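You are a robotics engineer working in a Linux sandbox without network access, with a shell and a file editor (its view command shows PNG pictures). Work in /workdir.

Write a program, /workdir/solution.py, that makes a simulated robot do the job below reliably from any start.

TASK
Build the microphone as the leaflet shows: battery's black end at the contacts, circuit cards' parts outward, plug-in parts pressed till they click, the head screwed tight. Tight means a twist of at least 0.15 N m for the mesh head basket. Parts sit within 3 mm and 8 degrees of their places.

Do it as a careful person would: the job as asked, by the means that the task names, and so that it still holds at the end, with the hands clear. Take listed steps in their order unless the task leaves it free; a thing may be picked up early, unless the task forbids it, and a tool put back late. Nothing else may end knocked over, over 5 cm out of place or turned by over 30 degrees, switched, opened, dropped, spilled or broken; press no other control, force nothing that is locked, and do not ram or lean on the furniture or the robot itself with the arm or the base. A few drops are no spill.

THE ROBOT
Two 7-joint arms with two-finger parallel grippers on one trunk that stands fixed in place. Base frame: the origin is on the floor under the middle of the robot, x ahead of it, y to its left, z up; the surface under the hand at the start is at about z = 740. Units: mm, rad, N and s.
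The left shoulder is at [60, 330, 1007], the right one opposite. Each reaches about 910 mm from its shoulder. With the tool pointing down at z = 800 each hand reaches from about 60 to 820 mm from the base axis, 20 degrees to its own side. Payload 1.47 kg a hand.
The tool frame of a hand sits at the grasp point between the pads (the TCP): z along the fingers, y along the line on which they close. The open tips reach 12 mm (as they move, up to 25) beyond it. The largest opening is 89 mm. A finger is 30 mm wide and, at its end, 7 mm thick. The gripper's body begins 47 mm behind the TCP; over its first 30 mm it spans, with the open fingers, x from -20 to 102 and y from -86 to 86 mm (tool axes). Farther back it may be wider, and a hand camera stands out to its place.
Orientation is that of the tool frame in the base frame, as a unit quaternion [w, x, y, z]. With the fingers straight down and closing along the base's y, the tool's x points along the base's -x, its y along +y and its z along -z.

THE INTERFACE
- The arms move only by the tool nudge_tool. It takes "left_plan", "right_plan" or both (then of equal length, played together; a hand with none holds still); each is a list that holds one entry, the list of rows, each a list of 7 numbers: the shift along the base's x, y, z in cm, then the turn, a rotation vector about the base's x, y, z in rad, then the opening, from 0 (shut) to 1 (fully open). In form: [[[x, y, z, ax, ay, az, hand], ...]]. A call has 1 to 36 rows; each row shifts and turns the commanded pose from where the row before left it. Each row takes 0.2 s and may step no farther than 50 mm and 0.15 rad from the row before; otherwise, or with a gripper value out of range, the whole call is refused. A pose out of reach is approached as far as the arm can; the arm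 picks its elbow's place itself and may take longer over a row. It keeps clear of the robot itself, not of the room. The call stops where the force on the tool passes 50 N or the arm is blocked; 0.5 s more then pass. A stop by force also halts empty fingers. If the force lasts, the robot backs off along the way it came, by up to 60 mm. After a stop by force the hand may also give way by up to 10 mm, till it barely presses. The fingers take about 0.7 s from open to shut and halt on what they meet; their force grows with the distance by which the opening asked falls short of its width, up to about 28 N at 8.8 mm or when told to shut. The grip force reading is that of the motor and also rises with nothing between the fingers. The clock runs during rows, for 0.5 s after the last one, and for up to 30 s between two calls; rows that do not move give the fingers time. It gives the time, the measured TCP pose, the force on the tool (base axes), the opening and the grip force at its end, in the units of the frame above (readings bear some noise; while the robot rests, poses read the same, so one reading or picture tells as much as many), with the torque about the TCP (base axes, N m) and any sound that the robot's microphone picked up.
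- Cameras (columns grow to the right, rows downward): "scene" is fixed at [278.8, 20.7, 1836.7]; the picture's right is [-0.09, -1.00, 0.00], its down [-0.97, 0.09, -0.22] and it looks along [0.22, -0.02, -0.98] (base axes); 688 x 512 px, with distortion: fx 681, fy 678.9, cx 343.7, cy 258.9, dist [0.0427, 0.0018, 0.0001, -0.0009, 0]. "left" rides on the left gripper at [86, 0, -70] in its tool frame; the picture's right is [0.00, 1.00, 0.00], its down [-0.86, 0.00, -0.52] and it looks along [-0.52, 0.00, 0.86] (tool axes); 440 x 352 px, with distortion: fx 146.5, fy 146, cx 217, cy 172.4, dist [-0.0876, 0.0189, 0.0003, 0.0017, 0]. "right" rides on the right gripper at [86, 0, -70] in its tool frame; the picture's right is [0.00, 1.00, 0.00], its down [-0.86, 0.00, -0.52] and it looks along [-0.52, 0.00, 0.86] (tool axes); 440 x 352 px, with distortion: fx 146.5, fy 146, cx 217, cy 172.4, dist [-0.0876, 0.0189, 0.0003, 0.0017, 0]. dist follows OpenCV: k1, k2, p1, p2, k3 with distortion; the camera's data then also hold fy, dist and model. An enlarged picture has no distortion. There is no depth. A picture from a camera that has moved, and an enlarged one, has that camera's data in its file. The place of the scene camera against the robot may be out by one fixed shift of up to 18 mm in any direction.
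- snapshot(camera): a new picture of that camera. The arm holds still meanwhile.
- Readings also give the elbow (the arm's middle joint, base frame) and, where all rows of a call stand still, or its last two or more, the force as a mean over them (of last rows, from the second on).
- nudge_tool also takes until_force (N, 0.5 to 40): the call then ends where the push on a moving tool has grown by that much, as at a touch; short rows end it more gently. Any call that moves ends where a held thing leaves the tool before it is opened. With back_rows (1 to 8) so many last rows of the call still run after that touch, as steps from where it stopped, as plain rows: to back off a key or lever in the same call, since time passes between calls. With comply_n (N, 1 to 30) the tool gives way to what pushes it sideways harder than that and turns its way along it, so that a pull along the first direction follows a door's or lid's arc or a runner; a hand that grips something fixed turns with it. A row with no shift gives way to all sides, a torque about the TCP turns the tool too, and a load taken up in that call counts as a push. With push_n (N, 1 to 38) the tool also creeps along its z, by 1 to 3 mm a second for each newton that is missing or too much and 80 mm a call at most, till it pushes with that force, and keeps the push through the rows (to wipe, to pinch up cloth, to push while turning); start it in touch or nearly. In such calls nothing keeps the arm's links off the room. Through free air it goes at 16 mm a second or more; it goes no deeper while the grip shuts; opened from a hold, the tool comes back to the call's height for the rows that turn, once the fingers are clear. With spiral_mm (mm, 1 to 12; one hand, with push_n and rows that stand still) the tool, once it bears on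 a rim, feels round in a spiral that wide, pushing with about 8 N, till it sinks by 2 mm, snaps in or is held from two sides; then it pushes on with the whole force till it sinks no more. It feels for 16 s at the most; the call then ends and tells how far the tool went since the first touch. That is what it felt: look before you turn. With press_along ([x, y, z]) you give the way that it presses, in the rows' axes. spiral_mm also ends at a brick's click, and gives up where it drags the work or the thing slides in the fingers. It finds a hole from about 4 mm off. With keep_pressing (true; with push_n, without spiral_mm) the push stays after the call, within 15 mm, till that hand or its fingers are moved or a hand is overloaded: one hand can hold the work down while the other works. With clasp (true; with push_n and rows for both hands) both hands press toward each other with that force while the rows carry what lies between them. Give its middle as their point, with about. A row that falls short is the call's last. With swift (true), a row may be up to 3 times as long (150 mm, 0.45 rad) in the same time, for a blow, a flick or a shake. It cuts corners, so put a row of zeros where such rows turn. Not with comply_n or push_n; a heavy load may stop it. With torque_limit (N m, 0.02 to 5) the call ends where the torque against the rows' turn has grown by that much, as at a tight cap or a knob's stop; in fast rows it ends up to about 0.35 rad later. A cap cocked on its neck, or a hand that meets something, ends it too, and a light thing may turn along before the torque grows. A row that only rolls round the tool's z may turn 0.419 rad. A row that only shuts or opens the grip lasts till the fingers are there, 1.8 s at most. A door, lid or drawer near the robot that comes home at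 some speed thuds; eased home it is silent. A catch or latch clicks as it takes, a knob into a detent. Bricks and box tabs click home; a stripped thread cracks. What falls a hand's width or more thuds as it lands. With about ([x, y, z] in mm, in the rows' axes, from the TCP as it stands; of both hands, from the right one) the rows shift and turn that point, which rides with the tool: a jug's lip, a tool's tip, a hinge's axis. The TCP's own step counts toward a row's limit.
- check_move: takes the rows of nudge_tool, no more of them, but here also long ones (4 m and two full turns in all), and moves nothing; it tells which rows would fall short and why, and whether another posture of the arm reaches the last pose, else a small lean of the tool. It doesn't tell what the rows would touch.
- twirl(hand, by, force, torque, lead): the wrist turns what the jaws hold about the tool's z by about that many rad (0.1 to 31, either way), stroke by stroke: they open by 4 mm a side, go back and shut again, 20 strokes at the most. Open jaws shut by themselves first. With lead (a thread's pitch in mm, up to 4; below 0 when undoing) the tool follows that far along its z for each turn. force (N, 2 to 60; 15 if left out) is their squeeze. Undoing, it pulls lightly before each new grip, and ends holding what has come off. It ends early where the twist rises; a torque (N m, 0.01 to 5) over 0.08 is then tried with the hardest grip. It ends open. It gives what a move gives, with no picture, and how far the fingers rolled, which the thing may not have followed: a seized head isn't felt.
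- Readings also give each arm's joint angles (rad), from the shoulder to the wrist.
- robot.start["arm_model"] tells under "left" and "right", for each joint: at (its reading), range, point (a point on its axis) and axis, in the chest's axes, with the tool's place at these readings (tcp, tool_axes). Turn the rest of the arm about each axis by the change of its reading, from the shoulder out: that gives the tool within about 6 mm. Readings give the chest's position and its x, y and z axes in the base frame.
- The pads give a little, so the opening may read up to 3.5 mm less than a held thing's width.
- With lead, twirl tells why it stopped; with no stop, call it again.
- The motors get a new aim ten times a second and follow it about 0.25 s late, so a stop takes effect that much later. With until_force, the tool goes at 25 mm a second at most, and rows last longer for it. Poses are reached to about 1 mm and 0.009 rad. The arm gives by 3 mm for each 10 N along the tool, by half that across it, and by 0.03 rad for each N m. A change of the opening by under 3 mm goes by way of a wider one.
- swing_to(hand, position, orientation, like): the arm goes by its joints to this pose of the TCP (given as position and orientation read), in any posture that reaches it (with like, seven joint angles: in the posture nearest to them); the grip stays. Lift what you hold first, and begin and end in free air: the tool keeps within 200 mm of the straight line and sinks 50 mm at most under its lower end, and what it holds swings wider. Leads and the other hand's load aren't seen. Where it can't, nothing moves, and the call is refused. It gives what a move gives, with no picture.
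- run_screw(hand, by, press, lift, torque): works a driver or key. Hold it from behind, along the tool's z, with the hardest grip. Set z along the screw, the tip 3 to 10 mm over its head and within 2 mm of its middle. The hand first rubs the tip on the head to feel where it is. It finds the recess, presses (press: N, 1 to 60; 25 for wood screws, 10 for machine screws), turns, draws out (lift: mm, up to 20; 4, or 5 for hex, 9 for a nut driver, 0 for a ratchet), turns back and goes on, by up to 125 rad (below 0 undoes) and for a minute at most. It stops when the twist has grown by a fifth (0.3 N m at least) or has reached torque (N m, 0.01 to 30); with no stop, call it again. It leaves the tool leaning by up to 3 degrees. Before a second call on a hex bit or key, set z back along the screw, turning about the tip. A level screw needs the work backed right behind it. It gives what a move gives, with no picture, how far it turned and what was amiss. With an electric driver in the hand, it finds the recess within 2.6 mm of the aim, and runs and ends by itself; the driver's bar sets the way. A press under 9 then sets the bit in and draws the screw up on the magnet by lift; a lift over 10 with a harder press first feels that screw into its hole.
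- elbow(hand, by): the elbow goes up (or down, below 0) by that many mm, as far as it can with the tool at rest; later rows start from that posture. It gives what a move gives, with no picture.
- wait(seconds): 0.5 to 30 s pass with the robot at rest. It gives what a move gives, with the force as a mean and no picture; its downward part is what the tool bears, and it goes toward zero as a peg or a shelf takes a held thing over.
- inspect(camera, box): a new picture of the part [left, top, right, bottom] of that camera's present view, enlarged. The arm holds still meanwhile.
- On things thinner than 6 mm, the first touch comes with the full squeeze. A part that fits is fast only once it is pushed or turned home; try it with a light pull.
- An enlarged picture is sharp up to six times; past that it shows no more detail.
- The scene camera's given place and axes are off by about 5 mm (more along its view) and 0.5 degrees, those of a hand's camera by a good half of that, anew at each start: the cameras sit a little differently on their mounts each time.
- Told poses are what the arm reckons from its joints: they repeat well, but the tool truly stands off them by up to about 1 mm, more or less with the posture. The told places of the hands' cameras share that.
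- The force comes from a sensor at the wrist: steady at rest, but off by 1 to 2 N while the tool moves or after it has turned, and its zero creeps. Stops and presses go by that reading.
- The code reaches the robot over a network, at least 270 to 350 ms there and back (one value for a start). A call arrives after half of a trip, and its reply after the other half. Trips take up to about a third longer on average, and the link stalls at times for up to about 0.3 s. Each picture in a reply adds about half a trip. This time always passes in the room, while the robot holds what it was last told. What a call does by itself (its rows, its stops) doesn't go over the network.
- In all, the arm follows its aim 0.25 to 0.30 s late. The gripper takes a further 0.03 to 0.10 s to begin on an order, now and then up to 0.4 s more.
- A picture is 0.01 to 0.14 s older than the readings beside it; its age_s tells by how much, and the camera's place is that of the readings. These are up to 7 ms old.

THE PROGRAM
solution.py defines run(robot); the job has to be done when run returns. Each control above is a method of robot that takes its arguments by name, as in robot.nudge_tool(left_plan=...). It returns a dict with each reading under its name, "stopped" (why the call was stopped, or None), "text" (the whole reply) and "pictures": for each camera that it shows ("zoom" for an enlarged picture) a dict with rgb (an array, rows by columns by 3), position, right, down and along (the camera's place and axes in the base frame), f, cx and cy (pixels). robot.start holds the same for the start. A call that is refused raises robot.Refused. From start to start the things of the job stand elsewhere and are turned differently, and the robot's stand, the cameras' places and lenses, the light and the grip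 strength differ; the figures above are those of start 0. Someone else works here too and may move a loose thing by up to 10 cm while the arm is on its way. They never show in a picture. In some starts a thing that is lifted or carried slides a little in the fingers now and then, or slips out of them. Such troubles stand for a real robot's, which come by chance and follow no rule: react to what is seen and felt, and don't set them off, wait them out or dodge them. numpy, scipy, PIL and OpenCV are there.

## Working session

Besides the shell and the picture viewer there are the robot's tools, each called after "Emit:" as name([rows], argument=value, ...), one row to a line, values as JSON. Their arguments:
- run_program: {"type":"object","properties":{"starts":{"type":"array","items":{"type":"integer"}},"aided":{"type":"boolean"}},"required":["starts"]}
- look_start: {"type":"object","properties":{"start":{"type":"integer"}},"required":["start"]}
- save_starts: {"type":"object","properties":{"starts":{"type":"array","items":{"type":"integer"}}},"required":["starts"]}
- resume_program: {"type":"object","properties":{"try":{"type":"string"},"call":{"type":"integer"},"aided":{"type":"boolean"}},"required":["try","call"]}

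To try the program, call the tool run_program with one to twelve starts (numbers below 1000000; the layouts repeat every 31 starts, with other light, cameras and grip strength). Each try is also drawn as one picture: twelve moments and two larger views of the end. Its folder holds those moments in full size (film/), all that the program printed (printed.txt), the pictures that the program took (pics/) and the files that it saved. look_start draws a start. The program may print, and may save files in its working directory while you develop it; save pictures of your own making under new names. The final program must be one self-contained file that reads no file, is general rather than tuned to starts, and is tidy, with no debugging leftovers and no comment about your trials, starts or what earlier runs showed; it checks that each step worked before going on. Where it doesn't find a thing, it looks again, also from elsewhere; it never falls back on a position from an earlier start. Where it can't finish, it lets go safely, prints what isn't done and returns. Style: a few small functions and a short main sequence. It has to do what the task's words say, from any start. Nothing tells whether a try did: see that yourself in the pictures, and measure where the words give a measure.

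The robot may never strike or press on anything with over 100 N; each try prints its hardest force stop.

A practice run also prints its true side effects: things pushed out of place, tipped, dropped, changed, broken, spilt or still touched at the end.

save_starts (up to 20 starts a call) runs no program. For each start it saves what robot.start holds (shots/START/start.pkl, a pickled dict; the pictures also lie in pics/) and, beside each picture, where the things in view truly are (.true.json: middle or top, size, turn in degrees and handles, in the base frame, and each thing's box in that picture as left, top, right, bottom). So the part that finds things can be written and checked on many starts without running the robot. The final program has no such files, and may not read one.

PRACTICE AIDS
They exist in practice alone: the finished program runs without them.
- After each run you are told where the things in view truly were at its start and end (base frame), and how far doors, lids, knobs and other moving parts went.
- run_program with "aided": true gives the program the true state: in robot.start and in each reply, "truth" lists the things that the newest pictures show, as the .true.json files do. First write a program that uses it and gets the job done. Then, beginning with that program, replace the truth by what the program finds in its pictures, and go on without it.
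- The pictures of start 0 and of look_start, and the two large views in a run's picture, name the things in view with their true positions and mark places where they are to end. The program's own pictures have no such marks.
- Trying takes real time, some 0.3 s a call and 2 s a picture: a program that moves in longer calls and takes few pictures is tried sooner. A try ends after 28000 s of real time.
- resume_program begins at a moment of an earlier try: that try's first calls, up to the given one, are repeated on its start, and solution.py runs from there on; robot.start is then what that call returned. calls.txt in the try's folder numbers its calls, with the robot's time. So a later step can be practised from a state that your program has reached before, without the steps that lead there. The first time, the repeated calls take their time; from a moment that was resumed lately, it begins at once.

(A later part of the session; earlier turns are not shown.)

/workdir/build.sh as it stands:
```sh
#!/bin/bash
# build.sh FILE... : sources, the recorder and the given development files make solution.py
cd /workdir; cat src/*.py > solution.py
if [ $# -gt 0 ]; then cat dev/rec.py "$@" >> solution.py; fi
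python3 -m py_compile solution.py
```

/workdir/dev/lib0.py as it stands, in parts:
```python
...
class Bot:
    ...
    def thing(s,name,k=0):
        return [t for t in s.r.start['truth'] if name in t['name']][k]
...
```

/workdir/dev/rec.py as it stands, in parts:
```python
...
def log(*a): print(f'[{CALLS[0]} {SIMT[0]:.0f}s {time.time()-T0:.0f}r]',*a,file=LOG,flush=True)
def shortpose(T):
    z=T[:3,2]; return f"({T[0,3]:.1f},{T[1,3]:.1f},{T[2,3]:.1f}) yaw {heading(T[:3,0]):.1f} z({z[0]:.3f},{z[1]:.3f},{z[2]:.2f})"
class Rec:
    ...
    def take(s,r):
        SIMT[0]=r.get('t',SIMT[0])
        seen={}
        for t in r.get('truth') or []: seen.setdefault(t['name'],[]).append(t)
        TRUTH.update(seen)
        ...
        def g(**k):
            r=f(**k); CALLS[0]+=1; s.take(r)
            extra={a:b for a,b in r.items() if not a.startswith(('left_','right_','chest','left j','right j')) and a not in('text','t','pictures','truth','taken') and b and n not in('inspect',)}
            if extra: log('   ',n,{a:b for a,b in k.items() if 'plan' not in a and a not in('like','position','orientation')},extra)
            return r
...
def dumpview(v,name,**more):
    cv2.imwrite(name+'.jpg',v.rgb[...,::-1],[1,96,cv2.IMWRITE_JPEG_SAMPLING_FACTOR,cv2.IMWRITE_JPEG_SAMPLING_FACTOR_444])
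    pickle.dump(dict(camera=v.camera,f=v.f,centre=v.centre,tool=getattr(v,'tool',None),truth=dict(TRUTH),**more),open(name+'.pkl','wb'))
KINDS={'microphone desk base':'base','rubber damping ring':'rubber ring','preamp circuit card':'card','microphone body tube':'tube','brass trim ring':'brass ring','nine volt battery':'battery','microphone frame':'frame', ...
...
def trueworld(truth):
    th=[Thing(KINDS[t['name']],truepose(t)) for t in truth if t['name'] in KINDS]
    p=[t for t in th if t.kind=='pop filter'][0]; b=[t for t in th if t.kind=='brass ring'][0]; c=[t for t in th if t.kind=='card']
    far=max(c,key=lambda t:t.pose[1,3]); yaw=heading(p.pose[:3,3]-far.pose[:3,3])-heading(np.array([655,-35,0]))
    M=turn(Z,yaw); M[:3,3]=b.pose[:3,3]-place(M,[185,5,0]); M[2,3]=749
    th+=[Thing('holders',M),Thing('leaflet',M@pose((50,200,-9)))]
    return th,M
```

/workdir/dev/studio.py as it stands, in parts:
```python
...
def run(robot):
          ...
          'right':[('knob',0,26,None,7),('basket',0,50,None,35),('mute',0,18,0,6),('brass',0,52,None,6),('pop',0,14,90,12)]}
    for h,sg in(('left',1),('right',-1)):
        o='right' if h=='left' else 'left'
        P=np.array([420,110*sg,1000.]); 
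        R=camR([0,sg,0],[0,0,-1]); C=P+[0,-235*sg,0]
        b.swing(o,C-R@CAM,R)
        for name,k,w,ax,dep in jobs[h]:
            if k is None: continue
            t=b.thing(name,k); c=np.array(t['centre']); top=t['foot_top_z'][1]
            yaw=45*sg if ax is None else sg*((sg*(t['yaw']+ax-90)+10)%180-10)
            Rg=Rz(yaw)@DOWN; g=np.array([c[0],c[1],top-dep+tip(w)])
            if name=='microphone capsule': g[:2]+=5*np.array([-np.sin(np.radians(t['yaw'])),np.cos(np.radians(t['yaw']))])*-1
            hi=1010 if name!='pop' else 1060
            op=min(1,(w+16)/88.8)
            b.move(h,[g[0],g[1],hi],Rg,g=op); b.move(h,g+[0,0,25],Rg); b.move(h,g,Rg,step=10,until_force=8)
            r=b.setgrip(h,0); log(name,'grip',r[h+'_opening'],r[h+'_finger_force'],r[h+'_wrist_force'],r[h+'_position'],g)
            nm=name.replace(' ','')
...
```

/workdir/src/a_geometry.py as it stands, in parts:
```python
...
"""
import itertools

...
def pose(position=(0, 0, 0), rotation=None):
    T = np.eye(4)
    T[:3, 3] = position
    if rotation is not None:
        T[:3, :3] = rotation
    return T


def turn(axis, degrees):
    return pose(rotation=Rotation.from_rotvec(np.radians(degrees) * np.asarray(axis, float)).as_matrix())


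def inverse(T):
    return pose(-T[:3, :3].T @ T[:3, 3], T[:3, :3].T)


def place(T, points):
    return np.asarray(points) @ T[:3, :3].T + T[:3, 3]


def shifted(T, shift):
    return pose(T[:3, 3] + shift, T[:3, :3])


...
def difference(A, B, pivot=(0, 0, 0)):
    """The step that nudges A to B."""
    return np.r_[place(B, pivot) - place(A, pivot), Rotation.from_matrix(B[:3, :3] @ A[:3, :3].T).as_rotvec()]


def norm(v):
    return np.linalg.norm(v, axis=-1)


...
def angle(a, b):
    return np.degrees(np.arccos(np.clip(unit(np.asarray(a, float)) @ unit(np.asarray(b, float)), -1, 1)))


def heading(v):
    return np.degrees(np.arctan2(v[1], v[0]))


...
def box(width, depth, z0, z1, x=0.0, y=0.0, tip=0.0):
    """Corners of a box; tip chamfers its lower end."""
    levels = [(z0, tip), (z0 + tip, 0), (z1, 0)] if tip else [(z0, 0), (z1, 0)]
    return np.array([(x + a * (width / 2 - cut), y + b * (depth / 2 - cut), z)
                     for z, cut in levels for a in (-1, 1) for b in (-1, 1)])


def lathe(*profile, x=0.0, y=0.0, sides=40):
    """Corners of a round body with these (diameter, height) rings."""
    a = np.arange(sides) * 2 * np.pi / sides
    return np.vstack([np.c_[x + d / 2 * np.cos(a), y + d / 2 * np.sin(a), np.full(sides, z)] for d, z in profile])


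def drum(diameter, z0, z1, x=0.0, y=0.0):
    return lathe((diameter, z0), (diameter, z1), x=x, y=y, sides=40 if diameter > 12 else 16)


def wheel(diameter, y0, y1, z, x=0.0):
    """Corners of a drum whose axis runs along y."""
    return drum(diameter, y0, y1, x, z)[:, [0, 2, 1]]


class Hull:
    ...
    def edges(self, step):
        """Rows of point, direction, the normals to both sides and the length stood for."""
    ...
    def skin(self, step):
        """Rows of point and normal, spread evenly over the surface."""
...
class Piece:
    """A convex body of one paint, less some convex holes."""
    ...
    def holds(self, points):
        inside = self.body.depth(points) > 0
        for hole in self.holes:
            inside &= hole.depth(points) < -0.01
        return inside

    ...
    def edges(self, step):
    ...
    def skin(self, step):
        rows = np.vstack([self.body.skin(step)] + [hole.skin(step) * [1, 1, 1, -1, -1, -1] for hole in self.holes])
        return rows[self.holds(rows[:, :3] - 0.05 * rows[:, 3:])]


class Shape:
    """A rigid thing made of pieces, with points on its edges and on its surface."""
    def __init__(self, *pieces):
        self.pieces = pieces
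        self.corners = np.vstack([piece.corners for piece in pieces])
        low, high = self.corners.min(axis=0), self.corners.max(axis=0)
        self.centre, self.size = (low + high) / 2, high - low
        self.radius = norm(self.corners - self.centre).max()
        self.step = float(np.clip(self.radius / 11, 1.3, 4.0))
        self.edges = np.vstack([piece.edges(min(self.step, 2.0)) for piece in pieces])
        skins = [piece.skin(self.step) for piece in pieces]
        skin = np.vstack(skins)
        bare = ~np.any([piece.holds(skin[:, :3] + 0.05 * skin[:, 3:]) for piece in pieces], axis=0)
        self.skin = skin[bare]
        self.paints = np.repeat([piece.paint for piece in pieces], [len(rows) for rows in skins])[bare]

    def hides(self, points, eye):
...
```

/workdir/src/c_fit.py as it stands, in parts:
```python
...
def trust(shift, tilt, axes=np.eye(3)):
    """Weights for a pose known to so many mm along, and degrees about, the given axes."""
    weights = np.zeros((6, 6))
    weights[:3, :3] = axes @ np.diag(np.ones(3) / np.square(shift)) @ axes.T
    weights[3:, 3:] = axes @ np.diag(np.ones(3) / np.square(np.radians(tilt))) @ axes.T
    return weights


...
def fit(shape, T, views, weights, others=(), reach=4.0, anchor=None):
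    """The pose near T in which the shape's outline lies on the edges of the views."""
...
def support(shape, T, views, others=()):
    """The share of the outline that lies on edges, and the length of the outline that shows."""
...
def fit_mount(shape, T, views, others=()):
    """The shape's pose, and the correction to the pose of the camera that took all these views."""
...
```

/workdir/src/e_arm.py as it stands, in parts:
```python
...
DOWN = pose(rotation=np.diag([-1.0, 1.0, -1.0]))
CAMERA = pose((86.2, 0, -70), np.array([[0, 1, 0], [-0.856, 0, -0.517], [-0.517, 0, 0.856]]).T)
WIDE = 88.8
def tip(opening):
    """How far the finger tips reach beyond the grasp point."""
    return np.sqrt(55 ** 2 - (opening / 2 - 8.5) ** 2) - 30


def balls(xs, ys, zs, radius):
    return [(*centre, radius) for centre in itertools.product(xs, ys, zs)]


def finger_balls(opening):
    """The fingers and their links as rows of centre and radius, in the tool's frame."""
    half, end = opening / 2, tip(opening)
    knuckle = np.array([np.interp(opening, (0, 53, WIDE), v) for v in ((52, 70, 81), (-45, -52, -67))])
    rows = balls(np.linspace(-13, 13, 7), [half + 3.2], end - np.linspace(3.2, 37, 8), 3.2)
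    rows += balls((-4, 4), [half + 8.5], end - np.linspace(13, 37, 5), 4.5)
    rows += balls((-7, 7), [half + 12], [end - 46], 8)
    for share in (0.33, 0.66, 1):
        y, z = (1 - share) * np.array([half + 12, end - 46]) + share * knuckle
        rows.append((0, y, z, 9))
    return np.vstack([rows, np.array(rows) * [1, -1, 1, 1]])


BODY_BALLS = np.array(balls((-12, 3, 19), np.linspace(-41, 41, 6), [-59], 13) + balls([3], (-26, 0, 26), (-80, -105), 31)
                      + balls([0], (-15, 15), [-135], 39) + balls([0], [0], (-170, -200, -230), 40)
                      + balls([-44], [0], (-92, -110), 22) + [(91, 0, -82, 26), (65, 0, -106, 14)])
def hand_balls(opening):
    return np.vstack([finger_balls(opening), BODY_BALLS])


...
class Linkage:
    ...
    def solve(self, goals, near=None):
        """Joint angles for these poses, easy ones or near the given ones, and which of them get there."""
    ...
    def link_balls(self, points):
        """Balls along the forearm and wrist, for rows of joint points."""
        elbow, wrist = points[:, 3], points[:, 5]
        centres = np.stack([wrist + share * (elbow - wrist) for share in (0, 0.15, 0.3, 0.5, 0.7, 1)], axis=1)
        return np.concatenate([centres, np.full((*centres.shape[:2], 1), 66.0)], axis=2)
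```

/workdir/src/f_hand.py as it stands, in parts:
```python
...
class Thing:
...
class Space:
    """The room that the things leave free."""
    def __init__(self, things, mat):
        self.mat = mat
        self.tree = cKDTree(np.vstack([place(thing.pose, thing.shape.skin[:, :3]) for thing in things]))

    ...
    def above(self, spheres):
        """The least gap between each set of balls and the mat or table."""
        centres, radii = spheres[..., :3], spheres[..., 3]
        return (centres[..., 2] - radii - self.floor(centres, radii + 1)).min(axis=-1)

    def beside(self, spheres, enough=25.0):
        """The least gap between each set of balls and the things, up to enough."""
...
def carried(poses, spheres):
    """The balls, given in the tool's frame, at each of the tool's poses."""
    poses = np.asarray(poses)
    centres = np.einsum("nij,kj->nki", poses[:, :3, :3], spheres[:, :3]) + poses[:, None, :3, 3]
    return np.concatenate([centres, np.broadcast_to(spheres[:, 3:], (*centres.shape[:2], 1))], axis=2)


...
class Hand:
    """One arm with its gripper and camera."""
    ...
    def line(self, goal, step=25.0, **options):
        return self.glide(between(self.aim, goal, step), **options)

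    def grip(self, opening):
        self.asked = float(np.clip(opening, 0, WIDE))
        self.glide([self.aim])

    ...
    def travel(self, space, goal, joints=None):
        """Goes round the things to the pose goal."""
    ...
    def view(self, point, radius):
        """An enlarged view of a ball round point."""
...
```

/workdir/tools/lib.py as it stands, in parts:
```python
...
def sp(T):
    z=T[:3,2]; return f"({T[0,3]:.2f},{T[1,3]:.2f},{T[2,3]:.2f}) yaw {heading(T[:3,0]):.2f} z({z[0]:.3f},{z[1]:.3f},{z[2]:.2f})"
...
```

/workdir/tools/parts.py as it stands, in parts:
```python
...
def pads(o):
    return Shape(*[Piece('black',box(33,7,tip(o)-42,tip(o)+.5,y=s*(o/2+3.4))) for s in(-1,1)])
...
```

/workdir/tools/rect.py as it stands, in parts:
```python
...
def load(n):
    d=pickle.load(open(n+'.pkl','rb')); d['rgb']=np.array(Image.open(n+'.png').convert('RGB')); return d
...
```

```bash
cd /workdir && cat > src/b_shapes.py <<'EOF'
# ---------------------------------------------------------------- the kit

def rounded(width, depth, radius, z0, z1):
    return np.vstack([lathe((2 * radius, z0), (2 * radius, z1), x=a * (width / 2 - radius), y=b * (depth / 2 - radius),
                            sides=16) for a in (-1, 1) for b in (-1, 1)])


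TOP = 24.0  # height of the desk base's top face
MAT = np.array([842.0, 324.0, 9.0])

SHAPES = {
    "base": Shape(
        Piece("slate", rounded(199.2, 169.3, 18, 2, TOP)),
        Piece("steel", drum(25.9, TOP, TOP + 14, y=40), box(16.7, 8.6, TOP, TOP + 14, y=40)),
        Piece("steel", box(23.6, 16.7, TOP, TOP + 14, y=-45), box(12.8, 6.7, TOP, TOP + 14, y=-45)),
        Piece("grey", box(8, 8, TOP + 9, TOP, 66, 5, tip=0)),
        Piece("steel", lathe((5.9, TOP), (5.9, TOP + 12), (3.7, TOP + 15), x=66, y=-48, sides=16)),
        Piece("steel", lathe((11.6, TOP), (11.6, TOP + 1.8), x=66, y=-48, sides=6)),
        Piece("slate", box(33.4, 16.4, TOP, TOP + 12, -66, -4.65), box(27.6, 13.5, TOP, TOP + 12, -66, -6.1)),
        Piece("slate", box(33.4, 16.4, TOP, TOP + 12, -66, -45.35), box(27.6, 13.5, TOP, TOP + 12, -66, -43.9))),
    "battery": Shape(
        Piece("yellow", box(26.1, 33.6, 0, 16.4, y=-7.5)),
        Piece("black", box(26.1, 10.4, 0, 16.4, y=14.5)),
        Piece("steel", wheel(7.8, 19.7, 24.2, 8.3, -6.4)),
        Piece("steel", wheel(6.2, 19.7, 24.2, 8.3, 6.4))),
    "rubber ring": Shape(Piece("red", drum(43.5, 0, 13), drum(27, 0, 13))),
    "mute cap": Shape(Piece("red", box(17.5, 17.5, 0, 14.7), box(8.5, 8.5, 0, 9))),
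    "gain knob": Shape(Piece("steel", lathe((25.3, 0), (25.3, 12), (24.2, 16.6), (22.5, 17.7)), drum(7.5, 0, 12))),
    "battery cover": Shape(Piece("grey", box(40.6, 63.6, 0, 21.5), box(35, 58.2, 0, 19))),
    "frame": Shape(
        Piece("steel", box(16, 8, 0, 12, tip=2)),
        Piece("steel", lathe((36, 12), (46.8, 24.2), (48, 32.2))),
        Piece("steel", lathe((41.2, 32.2), (41.2, 36.6), (37, 38.3))),
        *[Piece("gold", box(7.1, 15.9, 38.3, 104, x=14.7 * side), box(3, 2.7, 38.3, 104, 12.65 * side, 4.2),
                box(3, 2.7, 38.3, 104, 12.65 * side, -4.2)) for side in (-1, 1)],
        *[Piece("steel", lathe((3.5, 104), (3.5, 110), (1.6, 112), x=16.45 * side, sides=12)) for side in (-1, 1)]),
    "card": Shape(
        Piece("green", box(27.7, 1.9, 0, 62)),
        Piece("blue", drum(5.4, 20, 32, 5.7, -3.8)),
        Piece("red", box(9, 4.9, 20, 31, -3.1, -3.4)),
        Piece("black", box(14, 2, 37, 43, y=-1.95))),
    "tube": Shape(Piece("teal", drum(47.8, 0, 71.8), drum(42, 0, 71.8))),
    "deck": Shape(
        Piece("steel", drum(51.7, 0, 4), drum(4.3, 0, 4, 16.45), drum(4.3, 0, 4, -16.45)),
        Piece("steel", drum(43.1, 4, 18.8), drum(39, 4, 18.8)),
        Piece("steel", box(18.5, 13.7, 4, 13), box(10.7, 6.7, 4, 13))),
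    "saddle": Shape(
        Piece("black", box(10, 6, 0, 8, tip=1.8)),
        Piece("black", box(17.7, 12.9, 8, 24.9), box(8.7, 4.7, 17, 24.9))),
    "capsule": Shape(
        Piece("gold", box(8, 4, 0, 6.9, tip=1.3)),
        Piece("gold", box(13.8, 8.9, 6.9, 11.5)),
        Piece("steel", wheel(29.7, -4.5, 4.5, 25.1)),
        Piece("gold", wheel(22.9, -4.7, 4.7, 25.1))),
    "brass ring": Shape(Piece("gold", drum(51.4, 0, 7.9), drum(44.6, 0, 7.9))),
    "basket": Shape(
        Piece("steel", drum(51.2, 0, 11.9), drum(45, 0, 11.9)),
        Piece("mesh", drum(50.4, 11.9, 58), drum(45, 11.9, 58)),
        Piece("steel", lathe((50.4, 58), (46.5, 64), (40, 68), (28, 71), (10, 72.5)))),
    "pop filter": Shape(
        Piece("black", box(12, 6, 0, 10, tip=1.8)),
        Piece("black", box(20, 14, 10, 36)),
        Piece("black", drum(7, 36, 110)),
        Piece("black", wheel(90, -5, 5, 153), wheel(78, -5, -1, 153), wheel(78, 1, 5, 153))),
    "mat": Shape(Piece("mat", box(*MAT[:2], -1, 0))),
    "holders": Shape(
        *[Piece("wood", box(44, 18, 0, 12, x, 100), box(29, 3, 0, 12, x, 100)) for x in (-260, -335)],
        Piece("wood", box(42, 42, 0, 13, -175, 100), box(17, 9, 0, 13, -175, 100)),
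        Piece("wood", box(28, 23, 0, 9, -375, 0), box(11, 7, 0, 9, -375, 0)),
        Piece("wood", box(28, 22, 0, 7, -330, -90), box(9, 5, 0, 7, -330, -90)),
        Piece("wood", drum(50, 0, 12, 185, 5)), Piece("wood", drum(41, 12, 19, 185, 5)),
        Piece("wood", box(42, 36, 0, 12, 320, 65), box(13, 7, 0, 12, 320, 65))),
    "leaflet": Shape(Piece("paper", place(turn(X, -20), box(420, 3, 0, 297)))),
}

# A pinch: the heading of the closing line in the part, the width there, and the patch that the pads
# may hold (from, to across the closing line; from, to in height).
Pinch = namedtuple("Pinch", "heading width across heights")
# A part: how many turns about its axis look alike (0 if round), its weight in N, the height of its
# centre of mass, and its pinches.
Part = namedtuple("Part", "turns weight middle pinches")

PARTS = {
    "battery": Part(1, 0.5, 8, [Pinch(0, 26.4, (-23, 19), (1, 15.5))]),
    "rubber ring": Part(0, 0.15, 6.5, [Pinch(0, 43.7, (0, 0), (0, 13))]),
    "mute cap": Part(4, 0.05, 8, [Pinch(0, 17.8, (-8, 8), (0, 14.5))]),
    "gain knob": Part(0, 0.2, 9, [Pinch(0, 25.3, (0, 0), (0, 12))]),
    "battery cover": Part(2, 0.2, 14, [Pinch(0, 40.6, (-31, 31), (0, 21)), Pinch(90, 63.6, (-20, 20), (0, 21))]),
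    "frame": Part(2, 1.2, 38, [Pinch(90, 16, (-18, 18), (40, 104)), Pinch(0, 36.5, (-8, 8), (40, 104))]),
    "card": Part(1, 0.1, 30, [Pinch(90, 2, (-14, 14), (50, 62)), Pinch(0, 27.8, (-1, 1), (30, 62))]),
    "tube": Part(0, 1.0, 36, [Pinch(0, 48, (0, 0), (0, 72))]),
    "deck": Part(2, 0.6, 6, [Pinch(a, 43, (0, 0), (5, 18.5)) for a in range(0, 180, 15)]),
    "saddle": Part(2, 0.05, 15, [Pinch(90, 13, (-8.5, 8.5), (8, 25)), Pinch(0, 17.8, (-6, 6), (8, 25))]),
    "capsule": Part(2, 0.2, 23, [Pinch(0, 29.9, (-4.5, 4.5), (25, 25)), Pinch(90, 9.8, (-10, 10), (16, 36))]),
    "brass ring": Part(0, 0.4, 4, [Pinch(0, 51.6, (0, 0), (0, 8))]),
    "basket": Part(0, 0.6, 36, [Pinch(0, 50.8, (0, 0), (13, 58))]),
    "pop filter": Part(2, 0.4, 115, [Pinch(90, 10, (-10, 10), (190, 197)), Pinch(90, 14, (-10, 10), (12, 36)),
                                     Pinch(0, 20, (-7, 7), (12, 36))]),
}

# A step of the leaflet: the part, its place on the base, how far it travels from the first touch to
# its place, and how far above its place the fingers may let it go.
Step = namedtuple("Step", "kind seat entry drop")

STEPS = [
    Step("battery", pose((-66, -25.3, TOP)), 12, 3),
    Step("rubber ring", pose((0, 40, TOP)), 14, 0),
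    Step("mute cap", pose((66, 5, TOP + 1)), 8, 0),
    Step("gain knob", pose((66, -48, TOP + 3)), 12, 0),
    Step("battery cover", pose((-66, -25, TOP)), 16.5, 0),
    Step("frame", pose((0, 40, 26)), 12, 0),
    Step("card", pose((0, 35.8, 64.3)), 66, 22),
    Step("card", pose((0, 44.2, 64.3)) @ turn(Z, 180), 66, 22),
    Step("tube", pose((0, 40, 58.2)), 80, 0),
    Step("deck", pose((0, 40, 130)), 8, 0),
    Step("saddle", pose((0, 40, 135)), 8, 0),
    Step("capsule", pose((0, 40, 153)), 7, 0),
    Step("brass ring", pose((0, 40, 134)), 15, 2),
    Step("basket", pose((0, 40, 142)), 7, 0),
    Step("pop filter", pose((0, -45, 28)), 10, 0),
]


EOF
sed -i 's/^import itertools$/import itertools\nfrom collections import namedtuple/' src/a_geometry.py
cat > src/g_plan.py <<'EOF'
# ---------------------------------------------------------------- choosing a grip

# A grip: the tool's pose in the part's frame, the part's width there, and how poorly it holds.
Grip = namedtuple("Grip", "pose width cost")
Plan = namedtuple("Plan", "cost hand grip opening take take_joints put put_joints")


def likenesses(kind):
    """The turns that leave a part as it is."""
    count = PARTS[kind].turns or 24
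    return [turn(Z, 360 * k / count) for k in range(count)]


def pad_cost(part, patch, lean, end):
    """How poorly a pad holds this patch when its end lies there and it leans so much."""
    forward, aside = np.array([np.sin(lean), -np.cos(lean)]), np.array([np.cos(lean), np.sin(lean)])
    inward = np.c_[(end - patch) @ forward, 16 - np.abs((patch - end) @ aside), 36 - (end - patch) @ forward].min(axis=1)
    held = patch[inward > 0]
    if len(held) < 2 or inward.max() < 3:
        return np.inf
    spread = np.sqrt(held.var(axis=0).sum()) + 1
    lever = norm(held.mean(axis=0) - [0, part.middle])
    off_middle = abs((held.mean(axis=0) - end) @ aside)
    return (2.5 / spread) ** 2 + (3.5 / inward.max()) ** 2 + part.weight * lever / spread / 5 + (off_middle / 12) ** 2


@functools.cache
def grips(kind):
    """Ways to hold a part: for each pinch and lean of the tool a few places of the pads."""
    part, shape, found = PARTS[kind], SHAPES[kind], []
    tree = cKDTree(np.vstack([shape.skin[:, :3], shape.edges[:, :3]]))
    for pinch, lean in itertools.product(part.pinches, np.radians(np.arange(-105, 106, 15))):
        patch = np.array(list(itertools.product(*[np.linspace(a, b, int((b - a) / 1.5) + 1) for a, b in pinch[2:]])))
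        forward, aside = np.array([np.sin(lean), -np.cos(lean)]), np.array([np.cos(lean), np.sin(lean)])
        spheres, tried = hand_balls(pinch.width + 0.8), []
        for depth in (4, 5.5, 7, 9, 12, 16, 22, 30, 38, 46):
            options = []
            for offset in np.unique(np.round(patch @ aside / 4)) * 4 if np.ptp(patch @ aside) > 24 else (patch @ aside).mean() + np.array([-8, -4, 0, 4, 8]):
                end = ((patch @ forward).min() + depth) * forward + offset * aside
                options.append((pad_cost(part, patch, lean, end), tuple(end)))
            for cost, end in sorted(options)[:2 if lean else 1]:
                middle = np.array(end) - tip(pinch.width) * forward
                for side in (1, -1) if part.turns == 1 else (1,):
                    T = turn(Z, pinch.heading) @ pose((0, *middle)) @ turn(X, np.degrees(lean)) @ turn(Z, 90 * side) @ DOWN
                    gaps = tree.query(place(T, spheres[:, :3]))[0] - spheres[:, 3]
                    if cost < 6 and gaps.min() > -0.2 and gaps[-len(BODY_BALLS):].min() > 6:
                        found.append(Grip(T, pinch.width, cost + 0.25 * lean ** 2))
    return found


def room_costs(space, poses, openings, retreat):
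    """How cramped a hand is at each of these poses and on its way back from there."""
    fingers = np.array([finger_balls(opening) for opening in openings])
    fingers = np.concatenate([place_each(poses, fingers[..., :3]), fingers[..., 3:]], axis=2)
    costs = np.full(len(poses), np.inf)
    low = space.above(fingers)
    body = carried(poses, BODY_BALLS)
    open_ = np.flatnonzero((low > 0.3) & (space.above(body) > 8))
    if len(open_):
        back = np.c_[retreat[open_], np.zeros(len(open_))][:, None]
        near = np.minimum(space.beside(fingers[open_], 8), space.beside(fingers[open_] + 20 * back, 8))
        wide = np.minimum(space.beside(body[open_], 20), space.beside(body[open_] + 45 * back, 20))
        cost = 2 * (1 - near / 8) ** 2 + 2 * (1 - wide / 20) ** 2 + np.clip(1 - low[open_] / 3, 0, 1) ** 2
        costs[open_] = np.where((near > 0.3) & (wide > 5), cost, np.inf)
    return costs


def place_each(poses, points):
    return np.einsum("nij,nkj->nki", poses[:, :3, :3], points) + poses[:, None, :3, 3]


def reach_costs(hand, space, poses, ends):
    """How strained the arm is at each of these poses and at the ends of its moves from there; and its joints."""
    costs, joints = np.full(len(poses), np.inf), np.zeros((len(poses), 7))
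    tried = np.flatnonzero(norm(poses[:, :3, 3] - 150 * poses[:, :3, 2] - hand.arm.shoulder) < 800)
    if len(tried):
        joints[tried], ok = hand.arm.solve(poses[tried])
        tried = tried[ok]
    if len(tried):
        far, ok = hand.arm.solve(ends[tried], joints[tried])
        gap = space.gap(hand.arm.link_balls(hand.arm.forward(joints[tried])[1]))
        strain = hand.arm.strain(joints[tried]) + hand.arm.strain(far) / 2
        costs[tried] = np.where(ok & (gap > 5), strain + 1 - gap / 25, np.inf)
    return costs, joints


def best_poses(hand, space, poses, rooms, ends):
    """For each grip (row) the least cost over its poses (columns), and that pose's column and joints."""
    costs, joints = np.full(rooms.shape, np.inf), np.zeros((*rooms.shape, 7))
    free = np.isfinite(rooms)
    costs[free], joints[free] = reach_costs(hand, space, poses[free], ends[free])
    costs += rooms + 0.6 * np.arccos(np.clip(-poses[..., 2, 2], -1, 1)) ** 2
    return costs.min(axis=1), costs.argmin(axis=1), joints
EOF
sed -i 's/^import itertools$/import functools\nimport itertools/' src/a_geometry.py
cat > /tmp/a.py <<'EOF'
exec(open('/workdir/tools/lib.py').read())
for k in PARTS:
    t=time.time(); g=grips(k); b=min(g,key=lambda g:g.cost); print(k,len(g),round(time.time()-t,2),round(b.cost,2),b.width,sp(b.pose),'tip',place(b.pose,[0,0,tip(b.width)]))
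EOF
python3 /tmp/a.py; python3 --version
```

```text
battery 580 0.19 0.11 26.4 (0.00,0.00,24.30) yaw -90.00 z(0.000,0.000,-1.00) tip [ 0.   0.  -0.5]
rubber ring 250 0.09 0.28 43.7 (0.00,0.00,20.36) yaw -90.00 z(0.000,0.000,-1.00) tip [ 0.  0. -3.]
mute cap 290 0.09 0.15 17.8 (0.00,0.00,23.50) yaw -90.00 z(0.000,0.000,-1.00) tip [ 0.   0.  -1.5]
gain knob 249 0.11 0.34 25.3 (0.00,0.00,20.84) yaw -90.00 z(0.000,0.000,-1.00) tip [ 0.  0. -4.]
battery cover 580 0.41 0.1 63.6 (0.00,0.00,24.82) yaw -0.00 z(0.000,0.000,-1.00) tip [0. 0. 5.]
frame 464 0.72 0.68 16 (0.00,0.00,83.00) yaw -0.00 z(0.000,0.000,-1.00) tip [ 0.  0. 58.]
card 848 0.31 0.15 27.8 (0.00,0.00,48.73) yaw -90.00 z(0.000,0.000,-1.00) tip [ 0.  0. 24.]
tube 279 0.16 0.21 48 (0.00,2.24,43.88) yaw -90.00 z(0.000,-0.500,-0.87) tip [ 0.   -9.14 24.16]
deck 516 1.31 0.53 43 (0.00,4.65,29.10) yaw -90.00 z(0.000,-0.259,-0.97) tip [ 0.   -1.42  6.46]
saddle 576 0.19 0.14 13 (0.00,-0.00,27.96) yaw -0.00 z(0.000,0.000,-1.00) tip [ 0. -0.  3.]
capsule 542 0.24 0.13 9.8 (-0.00,0.00,38.88) yaw -0.00 z(0.000,0.000,-1.00) tip [-0.  0. 14.]
brass ring 245 0.09 0.5 51.6 (0.00,0.00,14.21) yaw -90.00 z(0.000,0.000,-1.00) tip [ 0.  0. -8.]
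basket 262 0.16 0.11 50.8 (0.00,0.00,42.34) yaw -90.00 z(0.000,0.000,-1.00) tip [ 0.  0. 20.]
pop filter 565 0.44 0.98 10 (-0.00,0.00,205.89) yaw -0.00 z(0.000,0.000,-1.00) tip [ -0.   0. 181.]
Python 3.13.15
```

```bash
cd /workdir && cat > src/g_plan.py <<'EOF'
# ---------------------------------------------------------------- choosing a grip

# Grips that differ only in where the pads lie: the tool's poses in the part's frame, how poorly
# each holds, and the part's width there.
Grips = namedtuple("Grips", "poses costs width")
# A place for the tool, with the arm's joints and the fingers' opening there.
Stand = namedtuple("Stand", "cost pose joints opening")
Plan = namedtuple("Plan", "cost hand grip width take put")


def likenesses(kind):
    """The turns that leave a part as it is."""
    count = PARTS[kind].turns or 24
    turns = [turn(Z, 360 * k / count) for k in range(count)]
    if kind in REVERSIBLE:
        turns += [T @ pose(2 * SHAPES[kind].centre) @ turn(X, 180) for T in turns]
    return np.array(turns)


def pad_cost(part, patch, forward, aside, end):
    """How poorly a pad holds this patch when it points forward and its end lies there."""
    inward = np.c_[(end - patch) @ forward, 16 - np.abs((patch - end) @ aside), 36 - (end - patch) @ forward].min(axis=1)
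    held = patch[inward > 0]
    if len(held) < 2 or inward.max() < 3:
        return np.inf
    spread = np.sqrt(held.var(axis=0).sum()) + 1
    lever = norm(held.mean(axis=0) - [0, part.middle])
    off_middle = (held.mean(axis=0) - end) @ aside
    return (2.5 / spread) ** 2 + (3.5 / inward.max()) ** 2 + part.weight * lever / spread / 5 + (off_middle / 12) ** 2


@functools.cache
def grips(kind):
    """The ways to hold a part, by pinch and lean of the tool."""
    part, tree, found = PARTS[kind], cKDTree(SHAPES[kind].points), []
    for pinch, lean in itertools.product(part.pinches, np.arange(-105, 106, 15)):
        patch = np.array(list(itertools.product(*[np.linspace(a, b, int((b - a) / 1.5) + 1) for a, b in pinch[2:]])))
        forward, aside = turn(X, lean)[1:3, 1:3] @ [0, -1], turn(X, lean)[1:3, 1]
        spheres, span = hand_balls(pinch.width + 0.8), max(8, np.ptp(patch @ aside) / 2 - 6)
        options = []
        for depth, offset in itertools.product((4, 5, 6, 7.5, 9, 12, 16, 22, 30, 38, 46), np.linspace(-span, span, 5)):
            end = ((patch @ forward).min() + depth) * forward + ((patch @ aside).mean() + offset) * aside
            options.append((pad_cost(part, patch, forward, aside, end) + pinch_cost(lean), end - tip(pinch.width) * forward))
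        for side in (1, -1) if part.turns == 1 else (1,):
            poses = np.array([turn(Z, pinch.heading) @ pose((0, *middle)) @ turn(X, lean) @ turn(Z, 90 * side) @ DOWN
                              for _, middle in options])
            costs = np.array([cost for cost, _ in options])
            gaps = tree.query(carried(poses, spheres)[..., :3], distance_upper_bound=50)[0] - spheres[:, 3]
            fine = (costs < 6) & (gaps.min(axis=1) > -0.2) & (gaps[:, -len(BODY_BALLS):].min(axis=1) > 6)
            if fine.any():
                found.append(Grips(poses[fine], costs[fine], pinch.width))
    return found


def pinch_cost(lean):
    return 0.25 * np.radians(lean) ** 2


def room_costs(space, poses, width, opening):
    """How cramped a hand is at each of these poses, shut and open, and on its way back from there."""
    fingers = carried(poses, np.vstack([finger_balls(width), finger_balls(opening)]))
    body = carried(poses, BODY_BALLS)
    costs, low = np.full(len(poses), np.inf), space.above(fingers)
    clear = (low > 0.3) & (space.above(body) > 8)
    if clear.any():
        back = np.c_[-poses[clear, :3, 2], np.zeros(clear.sum())][:, None]
        near = np.minimum(space.beside(fingers[clear], 6), space.beside(fingers[clear, ::2] + 20 * back, 6))
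        wide = np.minimum(space.beside(body[clear], 20), space.beside(body[clear] + 45 * back, 20))
        cost = 2 * (1 - near / 6) ** 2 + 2 * (1 - wide / 20) ** 2 + 2 * np.clip(1 - low[clear] / 3, 0, 1) ** 2
        costs[clear] = np.where((near > 0.3) & (wide > 5), cost, np.inf)
    return costs


def reach_costs(hand, space, poses, lift):
    """How strained the arm is at each of these poses and at that lift above them; and its joints."""
    costs, joints = np.full(len(poses), np.inf), np.zeros((len(poses), 7))
    slope = np.arccos(np.clip(-poses[:, 2, 2], -1, 1))
    tried = np.flatnonzero((norm(poses[:, :3, 3] - 150 * poses[:, :3, 2] - hand.arm.shoulder) < 800) & (slope < 1.85))
    if len(tried):
        joints[tried], ok = hand.arm.solve(poses[tried])
        tried = tried[ok]
    if len(tried):
        raised, ok = hand.arm.solve(pose(lift * Z) @ poses[tried], joints[tried])
        gap = space.gap(hand.arm.link_balls(hand.arm.forward(joints[tried])[1]))
        strain = hand.arm.strain(joints[tried]) + hand.arm.strain(raised) / 2
        costs[tried] = np.where(ok & (gap > 5), strain + 1 - gap / 25 + 0.4 * slope[tried] ** 2, np.inf)
    return costs, joints


class Site:
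    """Where a hand is to take or put a part: the poses that the part may have there, and the room round it."""

    def __init__(self, space, poses, lift, openings):
        self.space, self.poses, self.lift, self.openings = space, np.asarray(poses), lift, openings

    def reach(self, hand, families):
        """For each family of grips (row) and pose of the part (column) the cost of reaching there."""
        middles = np.array([family.poses[family.costs.argmin()] for family in families])
        costs, _ = reach_costs(hand, self.space, (self.poses[None] @ middles[:, None]).reshape(-1, 4, 4), self.lift)
        return costs.reshape(len(families), -1)

    def room(self, family, reach):
        """For each grip of a family the least cost here, and the tool's pose and the opening for it."""
        columns = [k for k in np.argsort(reach)[:12] if reach[k] < reach.min() + 2]
        poses = self.poses[columns][None] @ family.poses[:, None]
        openings = [min(family.width + extra, WIDE) for extra in self.openings]
        costs = np.stack([room_costs(self.space, poses.reshape(-1, 4, 4), family.width, opening).reshape(poses.shape[:2])
                          + reach[columns] + 0.7 * k for k, opening in enumerate(openings)], axis=2)
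        column, opening = np.unravel_index(costs.reshape(len(poses), -1).argmin(axis=1), costs.shape[1:])
        return costs.min(axis=(1, 2)), poses[np.arange(len(poses)), column], np.array(openings)[opening]

    def stand(self, hand, cost, T, opening):
        reach, joints = reach_costs(hand, self.space, T[None], self.lift)
        return Stand(cost, T, joints[0], opening) if np.isfinite(reach[0]) else None


def best_plan(hands, families, sites):
    """The hand and grip that serve these sites best, with a stand at each; None if there is none."""
    ranked, best = [], None
    for hand in hands:
        reaches = [site.reach(hand, families) for site in sites]
        for family, *rows in zip(families, *reaches):
            ranked.append((family.costs.min() + sum(row.min() for row in rows), hand, family, rows))
    for bound, hand, family, rows in sorted(ranked, key=lambda entry: entry[0]):
        if bound >= (best.cost - 0.1 if best else np.inf):
            break
        rooms = [site.room(family, row) for site, row in zip(sites, rows)]
        totals = family.costs + sum(room[0] for room in rooms)
        k = totals.argmin()
        if totals[k] < (best.cost if best else np.inf):
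            stands = [site.stand(hand, *(column[k] for column in room)) for site, room in zip(sites, rooms)]
            if all(stands):
                best = Plan(totals[k], hand, family.poses[k], family.width, stands[0], stands[-1])
    return best


EOF
python3 - <<'EOF'
s=open('/workdir/src/a_geometry.py').read()
s=s.replace("""        self.skin = skin[bare]
""","""        self.skin = skin[bare]
        self.points = np.vstack([self.skin[:, :3], self.edges[:, :3]])
""")
open('/workdir/src/a_geometry.py','w').write(s)
s=open('/workdir/src/f_hand.py').read()
s=s.replace("place(thing.pose, thing.shape.skin[:, :3]) for thing","place(thing.pose, thing.shape.points) for thing")
open('/workdir/src/f_hand.py','w').write(s)
s=open('/workdir/src/b_shapes.py').read()
s=s.replace("""
# A step of the leaflet""","""REVERSIBLE = ("rubber ring", "tube", "brass ring")

# A step of the leaflet""")
open('/workdir/src/b_shapes.py','w').write(s)
EOF
cat > /tmp/a.py <<'EOF'
exec(open('/workdir/tools/lib.py').read())
import json
src=open('/workdir/dev/rec.py').read(); exec(src[src.index('KINDS='):])
class R: pass
for st in map(int,sys.argv[1:]):
    r=R(); r.start=pickle.load(open(f'shots/{st}/start.pkl','rb')); hands=[Hand(r,n) for n in('left','right')]
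    th={}
    for c in ['scene','left','right']:
        for t in json.load(open(f'shots/{st}/pics/000_{c}.true.json'))['things']: th[(t['name'],tuple(t['centre']))]=t
    try: things,M=trueworld(list(th.values()))
    except IndexError: continue
    base=[t for t in things if t.kind=='base'][0]; done=[]; out=[]
    for step in STEPS:
        c=[t for t in things if t.kind==step.kind and t not in done]
        if not c: things.append(Thing(step.kind,base.pose@step.seat)); done.append(things[-1]); continue
        t=c[0]; t0=time.time(); space=Space([x for x in things if x is not t],M); L=likenesses(t.kind); seat=base.pose@step.seat
        p=best_plan(hands,grips(t.kind),[Site(space,t.pose@L,45,(20,12,6)),Site(space,shifted(seat,step.drop*Z)@L[:24],step.entry-step.drop+15,(8,))])
        f=lambda T:f'{angle(T[:3,2],-Z):.0f}'
        out.append(f'{t.kind[:6]} '+(f'{p.hand.name[0]} {p.cost:.1f} w{p.width:.0f} {f(p.take.pose)}/{f(p.put.pose)} z{place(p.grip,[0,0,tip(p.width)])[2]:.0f}' if p else 'NONE')+f' {time.time()-t0:.0f}s')
        t.pose=seat; done.append(t)
    print(st,' | '.join(out))
EOF
python3 /tmp/a.py 4 12 13 5
```

```text
4 batter l 1.2 w26 15/15 z14 2s | rubber l 0.9 w44 0/0 z4 16s | mute c r 0.4 w18 15/15 z7 1s | gain k l 0.7 w25 0/0 z3 5s | batter l 0.4 w41 0/0 z14 3s | frame r 0.7 w16 0/0 z58 1s | card l 0.6 w2 0/0 z56 1s | card l 0.6 w2 0/0 z56 1s | tube l 0.4 w48 15/15 z26 2s | deck r 0.7 w43 0/0 z6 6s | saddle l 0.5 w13 0/0 z19 2s | capsul l 2.6 w30 0/90 z25 1s | brass  r 1.8 w52 0/0 z3 25s | basket r 0.1 w51 0/0 z20 2s | pop fi r 1.0 w10 0/0 z181 1s
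12 batter l 1.2 w26 15/15 z14 1s | rubber l 1.1 w44 0/0 z6 9s | mute c r 1.0 w18 0/0 z6 2s | gain k l 0.7 w25 0/0 z3 6s | batter l 0.3 w41 0/0 z14 2s | frame l 0.7 w16 0/0 z58 1s | card l 0.6 w2 15/15 z55 1s | card l 0.6 w2 15/15 z55 1s | tube l 2.3 w48 47/45 z59 6s | deck l 0.7 w43 0/0 z6 2s | saddle l 0.6 w13 0/0 z19 2s | capsul l 2.6 w30 0/90 z25 2s | brass  r 1.8 w52 0/0 z3 22s | basket r 0.2 w51 0/0 z20 1s | pop fi r 1.0 w10 0/0 z181 0s
13 batter NONE 0s | rubber r 0.8 w44 0/0 z4 6s | mute c r 0.3 w18 0/0 z6 1s | gain k r 0.7 w25 0/0 z3 3s | batter NONE 0s | frame r 0.8 w16 15/15 z62 0s | card r 3.0 w2 60/60 z59 1s | card l 2.7 w2 60/60 z59 1s | tube l 1.1 w48 30/60 z30 1s | deck l 1.8 w43 45/45 z15 0s | saddle r 0.8 w13 15/15 z22 1s | capsul r 4.2 w30 15/75 z17 1s | brass  r 2.0 w52 15/15 z3 12s | basket r 0.2 w51 15/15 z20 1s | pop fi r 1.0 w10 15/15 z178 0s
5 batter NONE 0s | rubber r 0.8 w44 0/0 z6 7s | mute c r 0.3 w18 0/0 z6 2s | gain k r 0.7 w25 0/0 z3 4s | batter r 0.8 w64 15/15 z16 0s | frame NONE 0s | card NONE 0s | card l 2.5 w2 60/60 z59 0s | tube r 0.4 w48 15/15 z25 1s | deck l 2.0 w43 45/45 z15 0s | saddle r 0.7 w13 0/0 z19 2s | capsul r 3.3 w30 30/60 z18 1s | brass  r 1.9 w52 0/0 z3 12s | basket r 0.2 w51 15/15 z20 3s | pop fi r 1.0 w10 15/15 z178 0s
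```

```bash
cd /workdir && python3 - <<'EOF'
s=open('/workdir/src/e_arm.py').read()
s=s.replace("""    rows = balls(np.linspace(-13, 13, 7), [half + 3.2], end - np.linspace(3.2, 37, 8), 3.2)
    rows += balls((-4, 4), [half + 8.5], end - np.linspace(13, 37, 5), 4.5)
""","""    rows = balls(np.linspace(-13, 13, 7), [half + 3.2], end - np.array([3.2, 9]), 3.2)
    rows += balls((-13, 13), [half + 3.2], end - np.linspace(14, 37, 6), 3.2)
    rows += balls([0], [half + 6.5], end - np.linspace(15, 35, 4), 6.5)
""")
open('/workdir/src/e_arm.py','w').write(s)
s=open('/workdir/src/g_plan.py').read()
s=s.replace("""        if bound >= (best.cost - 0.1 if best else np.inf):
            break""","""        if best and bound + 0.6 * (best.cost - ranked_bound) + 0.1 >= best.cost:
            break""").replace("""                best = Plan(totals[k], hand, family.poses[k], family.width, stands[0], stands[-1])""","""                best, ranked_bound = Plan(totals[k], hand, family.poses[k], family.width, stands[0], stands[-1]), bound""")
s=s.replace("""    for bound, hand, family, rows in sorted(ranked, key=lambda entry: entry[0]):
""","""    for bound, hand, family, rows in sorted((entry for entry in ranked if np.isfinite(entry[0])), key=lambda entry: entry[0]):
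""")
open('/workdir/src/g_plan.py','w').write(s)
EOF
python3 /tmp/a.py 4
cat > dev/exp1.py <<'EOF'
def calibrate(h,base,sp):
    c=place(base.pose,[0,0,TOP]); out=heading(c-h.arm.shoulder); vs=[]
    for yaw,lean,el,dist in [(90,0,60,215),(180,10,75,215),(270,0,60,215),(180,25,100,230)]:
        yaw=out+yaw*h.side; R=turn(turn(Z,out)[:3,1],-lean)@turn(Z,yaw)@DOWN
        eye=c+dist*(np.cos(np.radians(el))*(turn(Z,yaw)@DOWN)[:3,0]+np.sin(np.radians(el))*Z)
        G=shifted(R,eye-place(R,CAMERA[:3,3])); q,ok=h.arm.solve([G])
        if ok[0]: h.travel(sp,G,q[0]); vs.append(h.view(c,125))
    T,M=fit_mount(base.shape,base.pose,vs); h.mount=h.mount@M; d=difference(np.eye(4),M)
    log('calib',h.name,len(vs),shortpose(T),d[:3],np.degrees(d[3:])); base.pose=T
def tr(kind): return [(t['centre'],t['yaw'],t['tilt'],t['foot_top_z']) for n,l in TRUTH.items() for t in l if KINDS.get(n)==kind]
def park(h,sp): h.travel(sp,pose((250,480*h.side,1130))@DOWN)
def back(T,d): return T@pose((0,0,-d))
N=[0]
def see(h,thing,name,radius=None):
    v=h.view(place(thing.pose,thing.shape.centre),radius or thing.shape.radius+15); N[0]+=1
    dumpview(v,f'{N[0]:03d}_{name}',opening=h.opening,kind=thing.kind,T=thing.pose,mount=h.mount); return v
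def take(p,t,things,M):
    h=p.hand; sp=Space(things,M); rel=inverse(t.pose)@p.take.pose
    h.asked=p.take.opening
    clear=max(place(inverse(p.take.pose),place(t.pose,t.shape.corners))[:,2].min()*-1+tip(h.asked)+8,20)
    h.travel(sp,back(p.take.pose,clear+40),h.arm.solve([back(p.take.pose,clear+40)],p.take.joints)[0][0])
    T0=t.pose; vs=[see(h,t,'far')]; t.pose=fit(t.shape,t.pose,vs,trust(6,4),reach=4); T1=t.pose
    h.line(back(t.pose@rel,clear)); vs.append(see(h,t,'near')); t.pose=fit(t.shape,t.pose,vs,trust(6,4),reach=2)
    log('seen',t.kind,'truth',shortpose(T0),'far',shortpose(T1),'both',shortpose(t.pose),support(t.shape,t.pose,vs))
    ok=h.line(t.pose@rel,10,until_force=8); e=difference(t.pose@rel,h.pose)[:3]
    G=inverse(h.pose)@t.pose; h.grip(0); G[1,3]-=place(G,[0,0,t.shape.centre[2]])[1] if t.kind not in('card',) else G[1,3]
    log('gripped',ok,e,h.opening,h.force); h.load,h.grasp=t,G
    h.line(shifted(h.aim,30*Z),10); v=see(h,t,'held'); F=fit(t.shape,t.pose,[v],trust(2,2),reach=2)
    d=difference(G,inverse(h.pose)@F,t.shape.centre); log('held',d[:3],np.degrees(d[3:]),support(t.shape,F,[v]),h.opening); h.grasp=inverse(h.pose)@F; t.pose=F
def put(p,t,step,base,done,things,M,fmax=30):
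    h=p.hand; sp=Space([x for x in things if x is not t],M)
    rel=inverse(base.pose)@shifted(p.put.pose@inverse(p.grip),-step.drop*Z)
    goal=lambda up:shifted(base.pose@rel,up*Z)@inverse(h.grasp)
    look=back(goal(step.entry+12),35); h.travel(sp,look,h.arm.solve([look],p.put.joints)[0][0])
    v=see(h,t,'carry'); F=fit(t.shape,t.pose,[v],trust(2,2),reach=3); d=difference(h.grasp,inverse(h.pose)@F,t.shape.centre); log('carry',d[:3],np.degrees(d[3:]),support(t.shape,F,[v])); h.grasp=inverse(h.pose)@F; t.pose=F
    vs=[see(h,base,'base',110),see(h,Thing(t.kind,shifted(base.pose@rel,(step.entry-t.shape.centre[2])*Z)),'site',35)]; others=[(x.shape,x.pose) for x in done+[t]]
    B=fit(base.shape,base.pose,vs,trust(3,(.3,.3,2)),others,reach=3); log('base',shortpose(B),support(base.shape,B,vs,others)); 
    for x in done:
        x.pose=B@inverse(base.pose)@x.pose
    base.pose=B
    h.line(goal(step.entry+14)); off=np.zeros(3)
    for k in range(3):
        h.line(shifted(goal(step.entry+3),off),6); e=difference(h.pose,goal(step.entry+3))[:3]; log('err',e)
        if norm(e[:2])<.45 or k==2: break
        off[:2]+=e[:2]; h.line(shifted(goal(step.entry+14),off))
    see(h,t,'above'); f0=h.force.copy(); z=lambda:(inverse(base.pose)@t.pose)[2,3]-step.seat[2,3]
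    ok=h.line(shifted(goal(-3),off),4,until_force=4); log('touch',ok,'z %.1f'%z(),h.force-f0,difference(h.pose,goal(z()))[:3])
    for k in range(16):
        ok=h.line(shifted(h.aim,-1.0*Z)); log('  push z %.1f'%z(),h.force-f0,h.opening)
        if h.force[2]-f0[2]>fmax or not ok or z()<step.drop-3.5: break
    see(h,t,'pressed'); h.line(shifted(h.pose,(h.force[2]-f0[2])*.1*Z)); log('relaxed z %.1f'%z(),h.force-f0)
    h.load=None; h.grip(p.put.opening); h.line(back(h.aim,60)); v=see(h,t,'after')
    F=fit(t.shape,base.pose@rel,[v],trust(4,4),others[:-1],reach=4); log('after',shortpose(inverse(base.pose)@F),support(t.shape,F,[v]),'TRUTH',tr(t.kind),tr('base')); t.pose=base.pose@rel
def run(robot):
    robot=Rec(robot); hands=[Hand(robot,n) for n in('left','right')]
    things,M=trueworld(robot.start['truth']); base=[t for t in things if t.kind=='base'][0]; base.pose[2,3]=749; done=[]
    for h in hands: h.line(pose((250,480*h.side,1130))@DOWN,45)
    for h in hands: calibrate(h,base,Space(things,M)); park(h,Space(things,M))
    last=None
    for step in STEPS[:UPTO]:
        t=[t for t in things if t.kind==step.kind and t not in done][0]
        space=Space([x for x in things if x is not t],M); L=likenesses(t.kind); seat=base.pose@step.seat
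        p=best_plan(hands,grips(t.kind),[Site(space,t.pose@L,45,(20,12,6)),Site(space,shifted(seat,step.drop*Z)@L[:24],step.entry-step.drop+15,(8,))])
        log('=====',t.kind,p.hand.name,p.cost,p.width,place(p.grip,[0,0,tip(p.width)]),angle(p.grip[:3,2],-Z))
        if last and last is not p.hand: park(last,Space(things,M))
        last=p.hand
        take(p,t,things,M); put(p,t,step,base,done,things,M); done.append(t)
    park(last,Space(things,M))
UPTO=9
EOF
./build.sh dev/exp1.py
```

```text
4 batter l 1.2 w26 15/15 z14 1s | rubber l 0.9 w44 0/0 z4 8s | mute c r 0.4 w18 15/15 z7 1s | gain k l 0.7 w25 0/0 z3 1s | batter l 0.4 w41 0/0 z14 1s | frame r 0.7 w16 0/0 z58 1s | card l 0.6 w2 0/0 z56 1s | card l 0.6 w2 0/0 z56 0s | tube l 0.4 w48 15/15 z26 1s | deck l 0.8 w43 15/15 z7 2s | saddle l 0.5 w13 0/0 z19 1s | capsul l 2.8 w30 15/75 z17 0s | brass  r 1.8 w52 0/0 z3 11s | basket r 0.1 w51 0/0 z20 1s | pop fi r 1.0 w10 0/0 z181 1s
```

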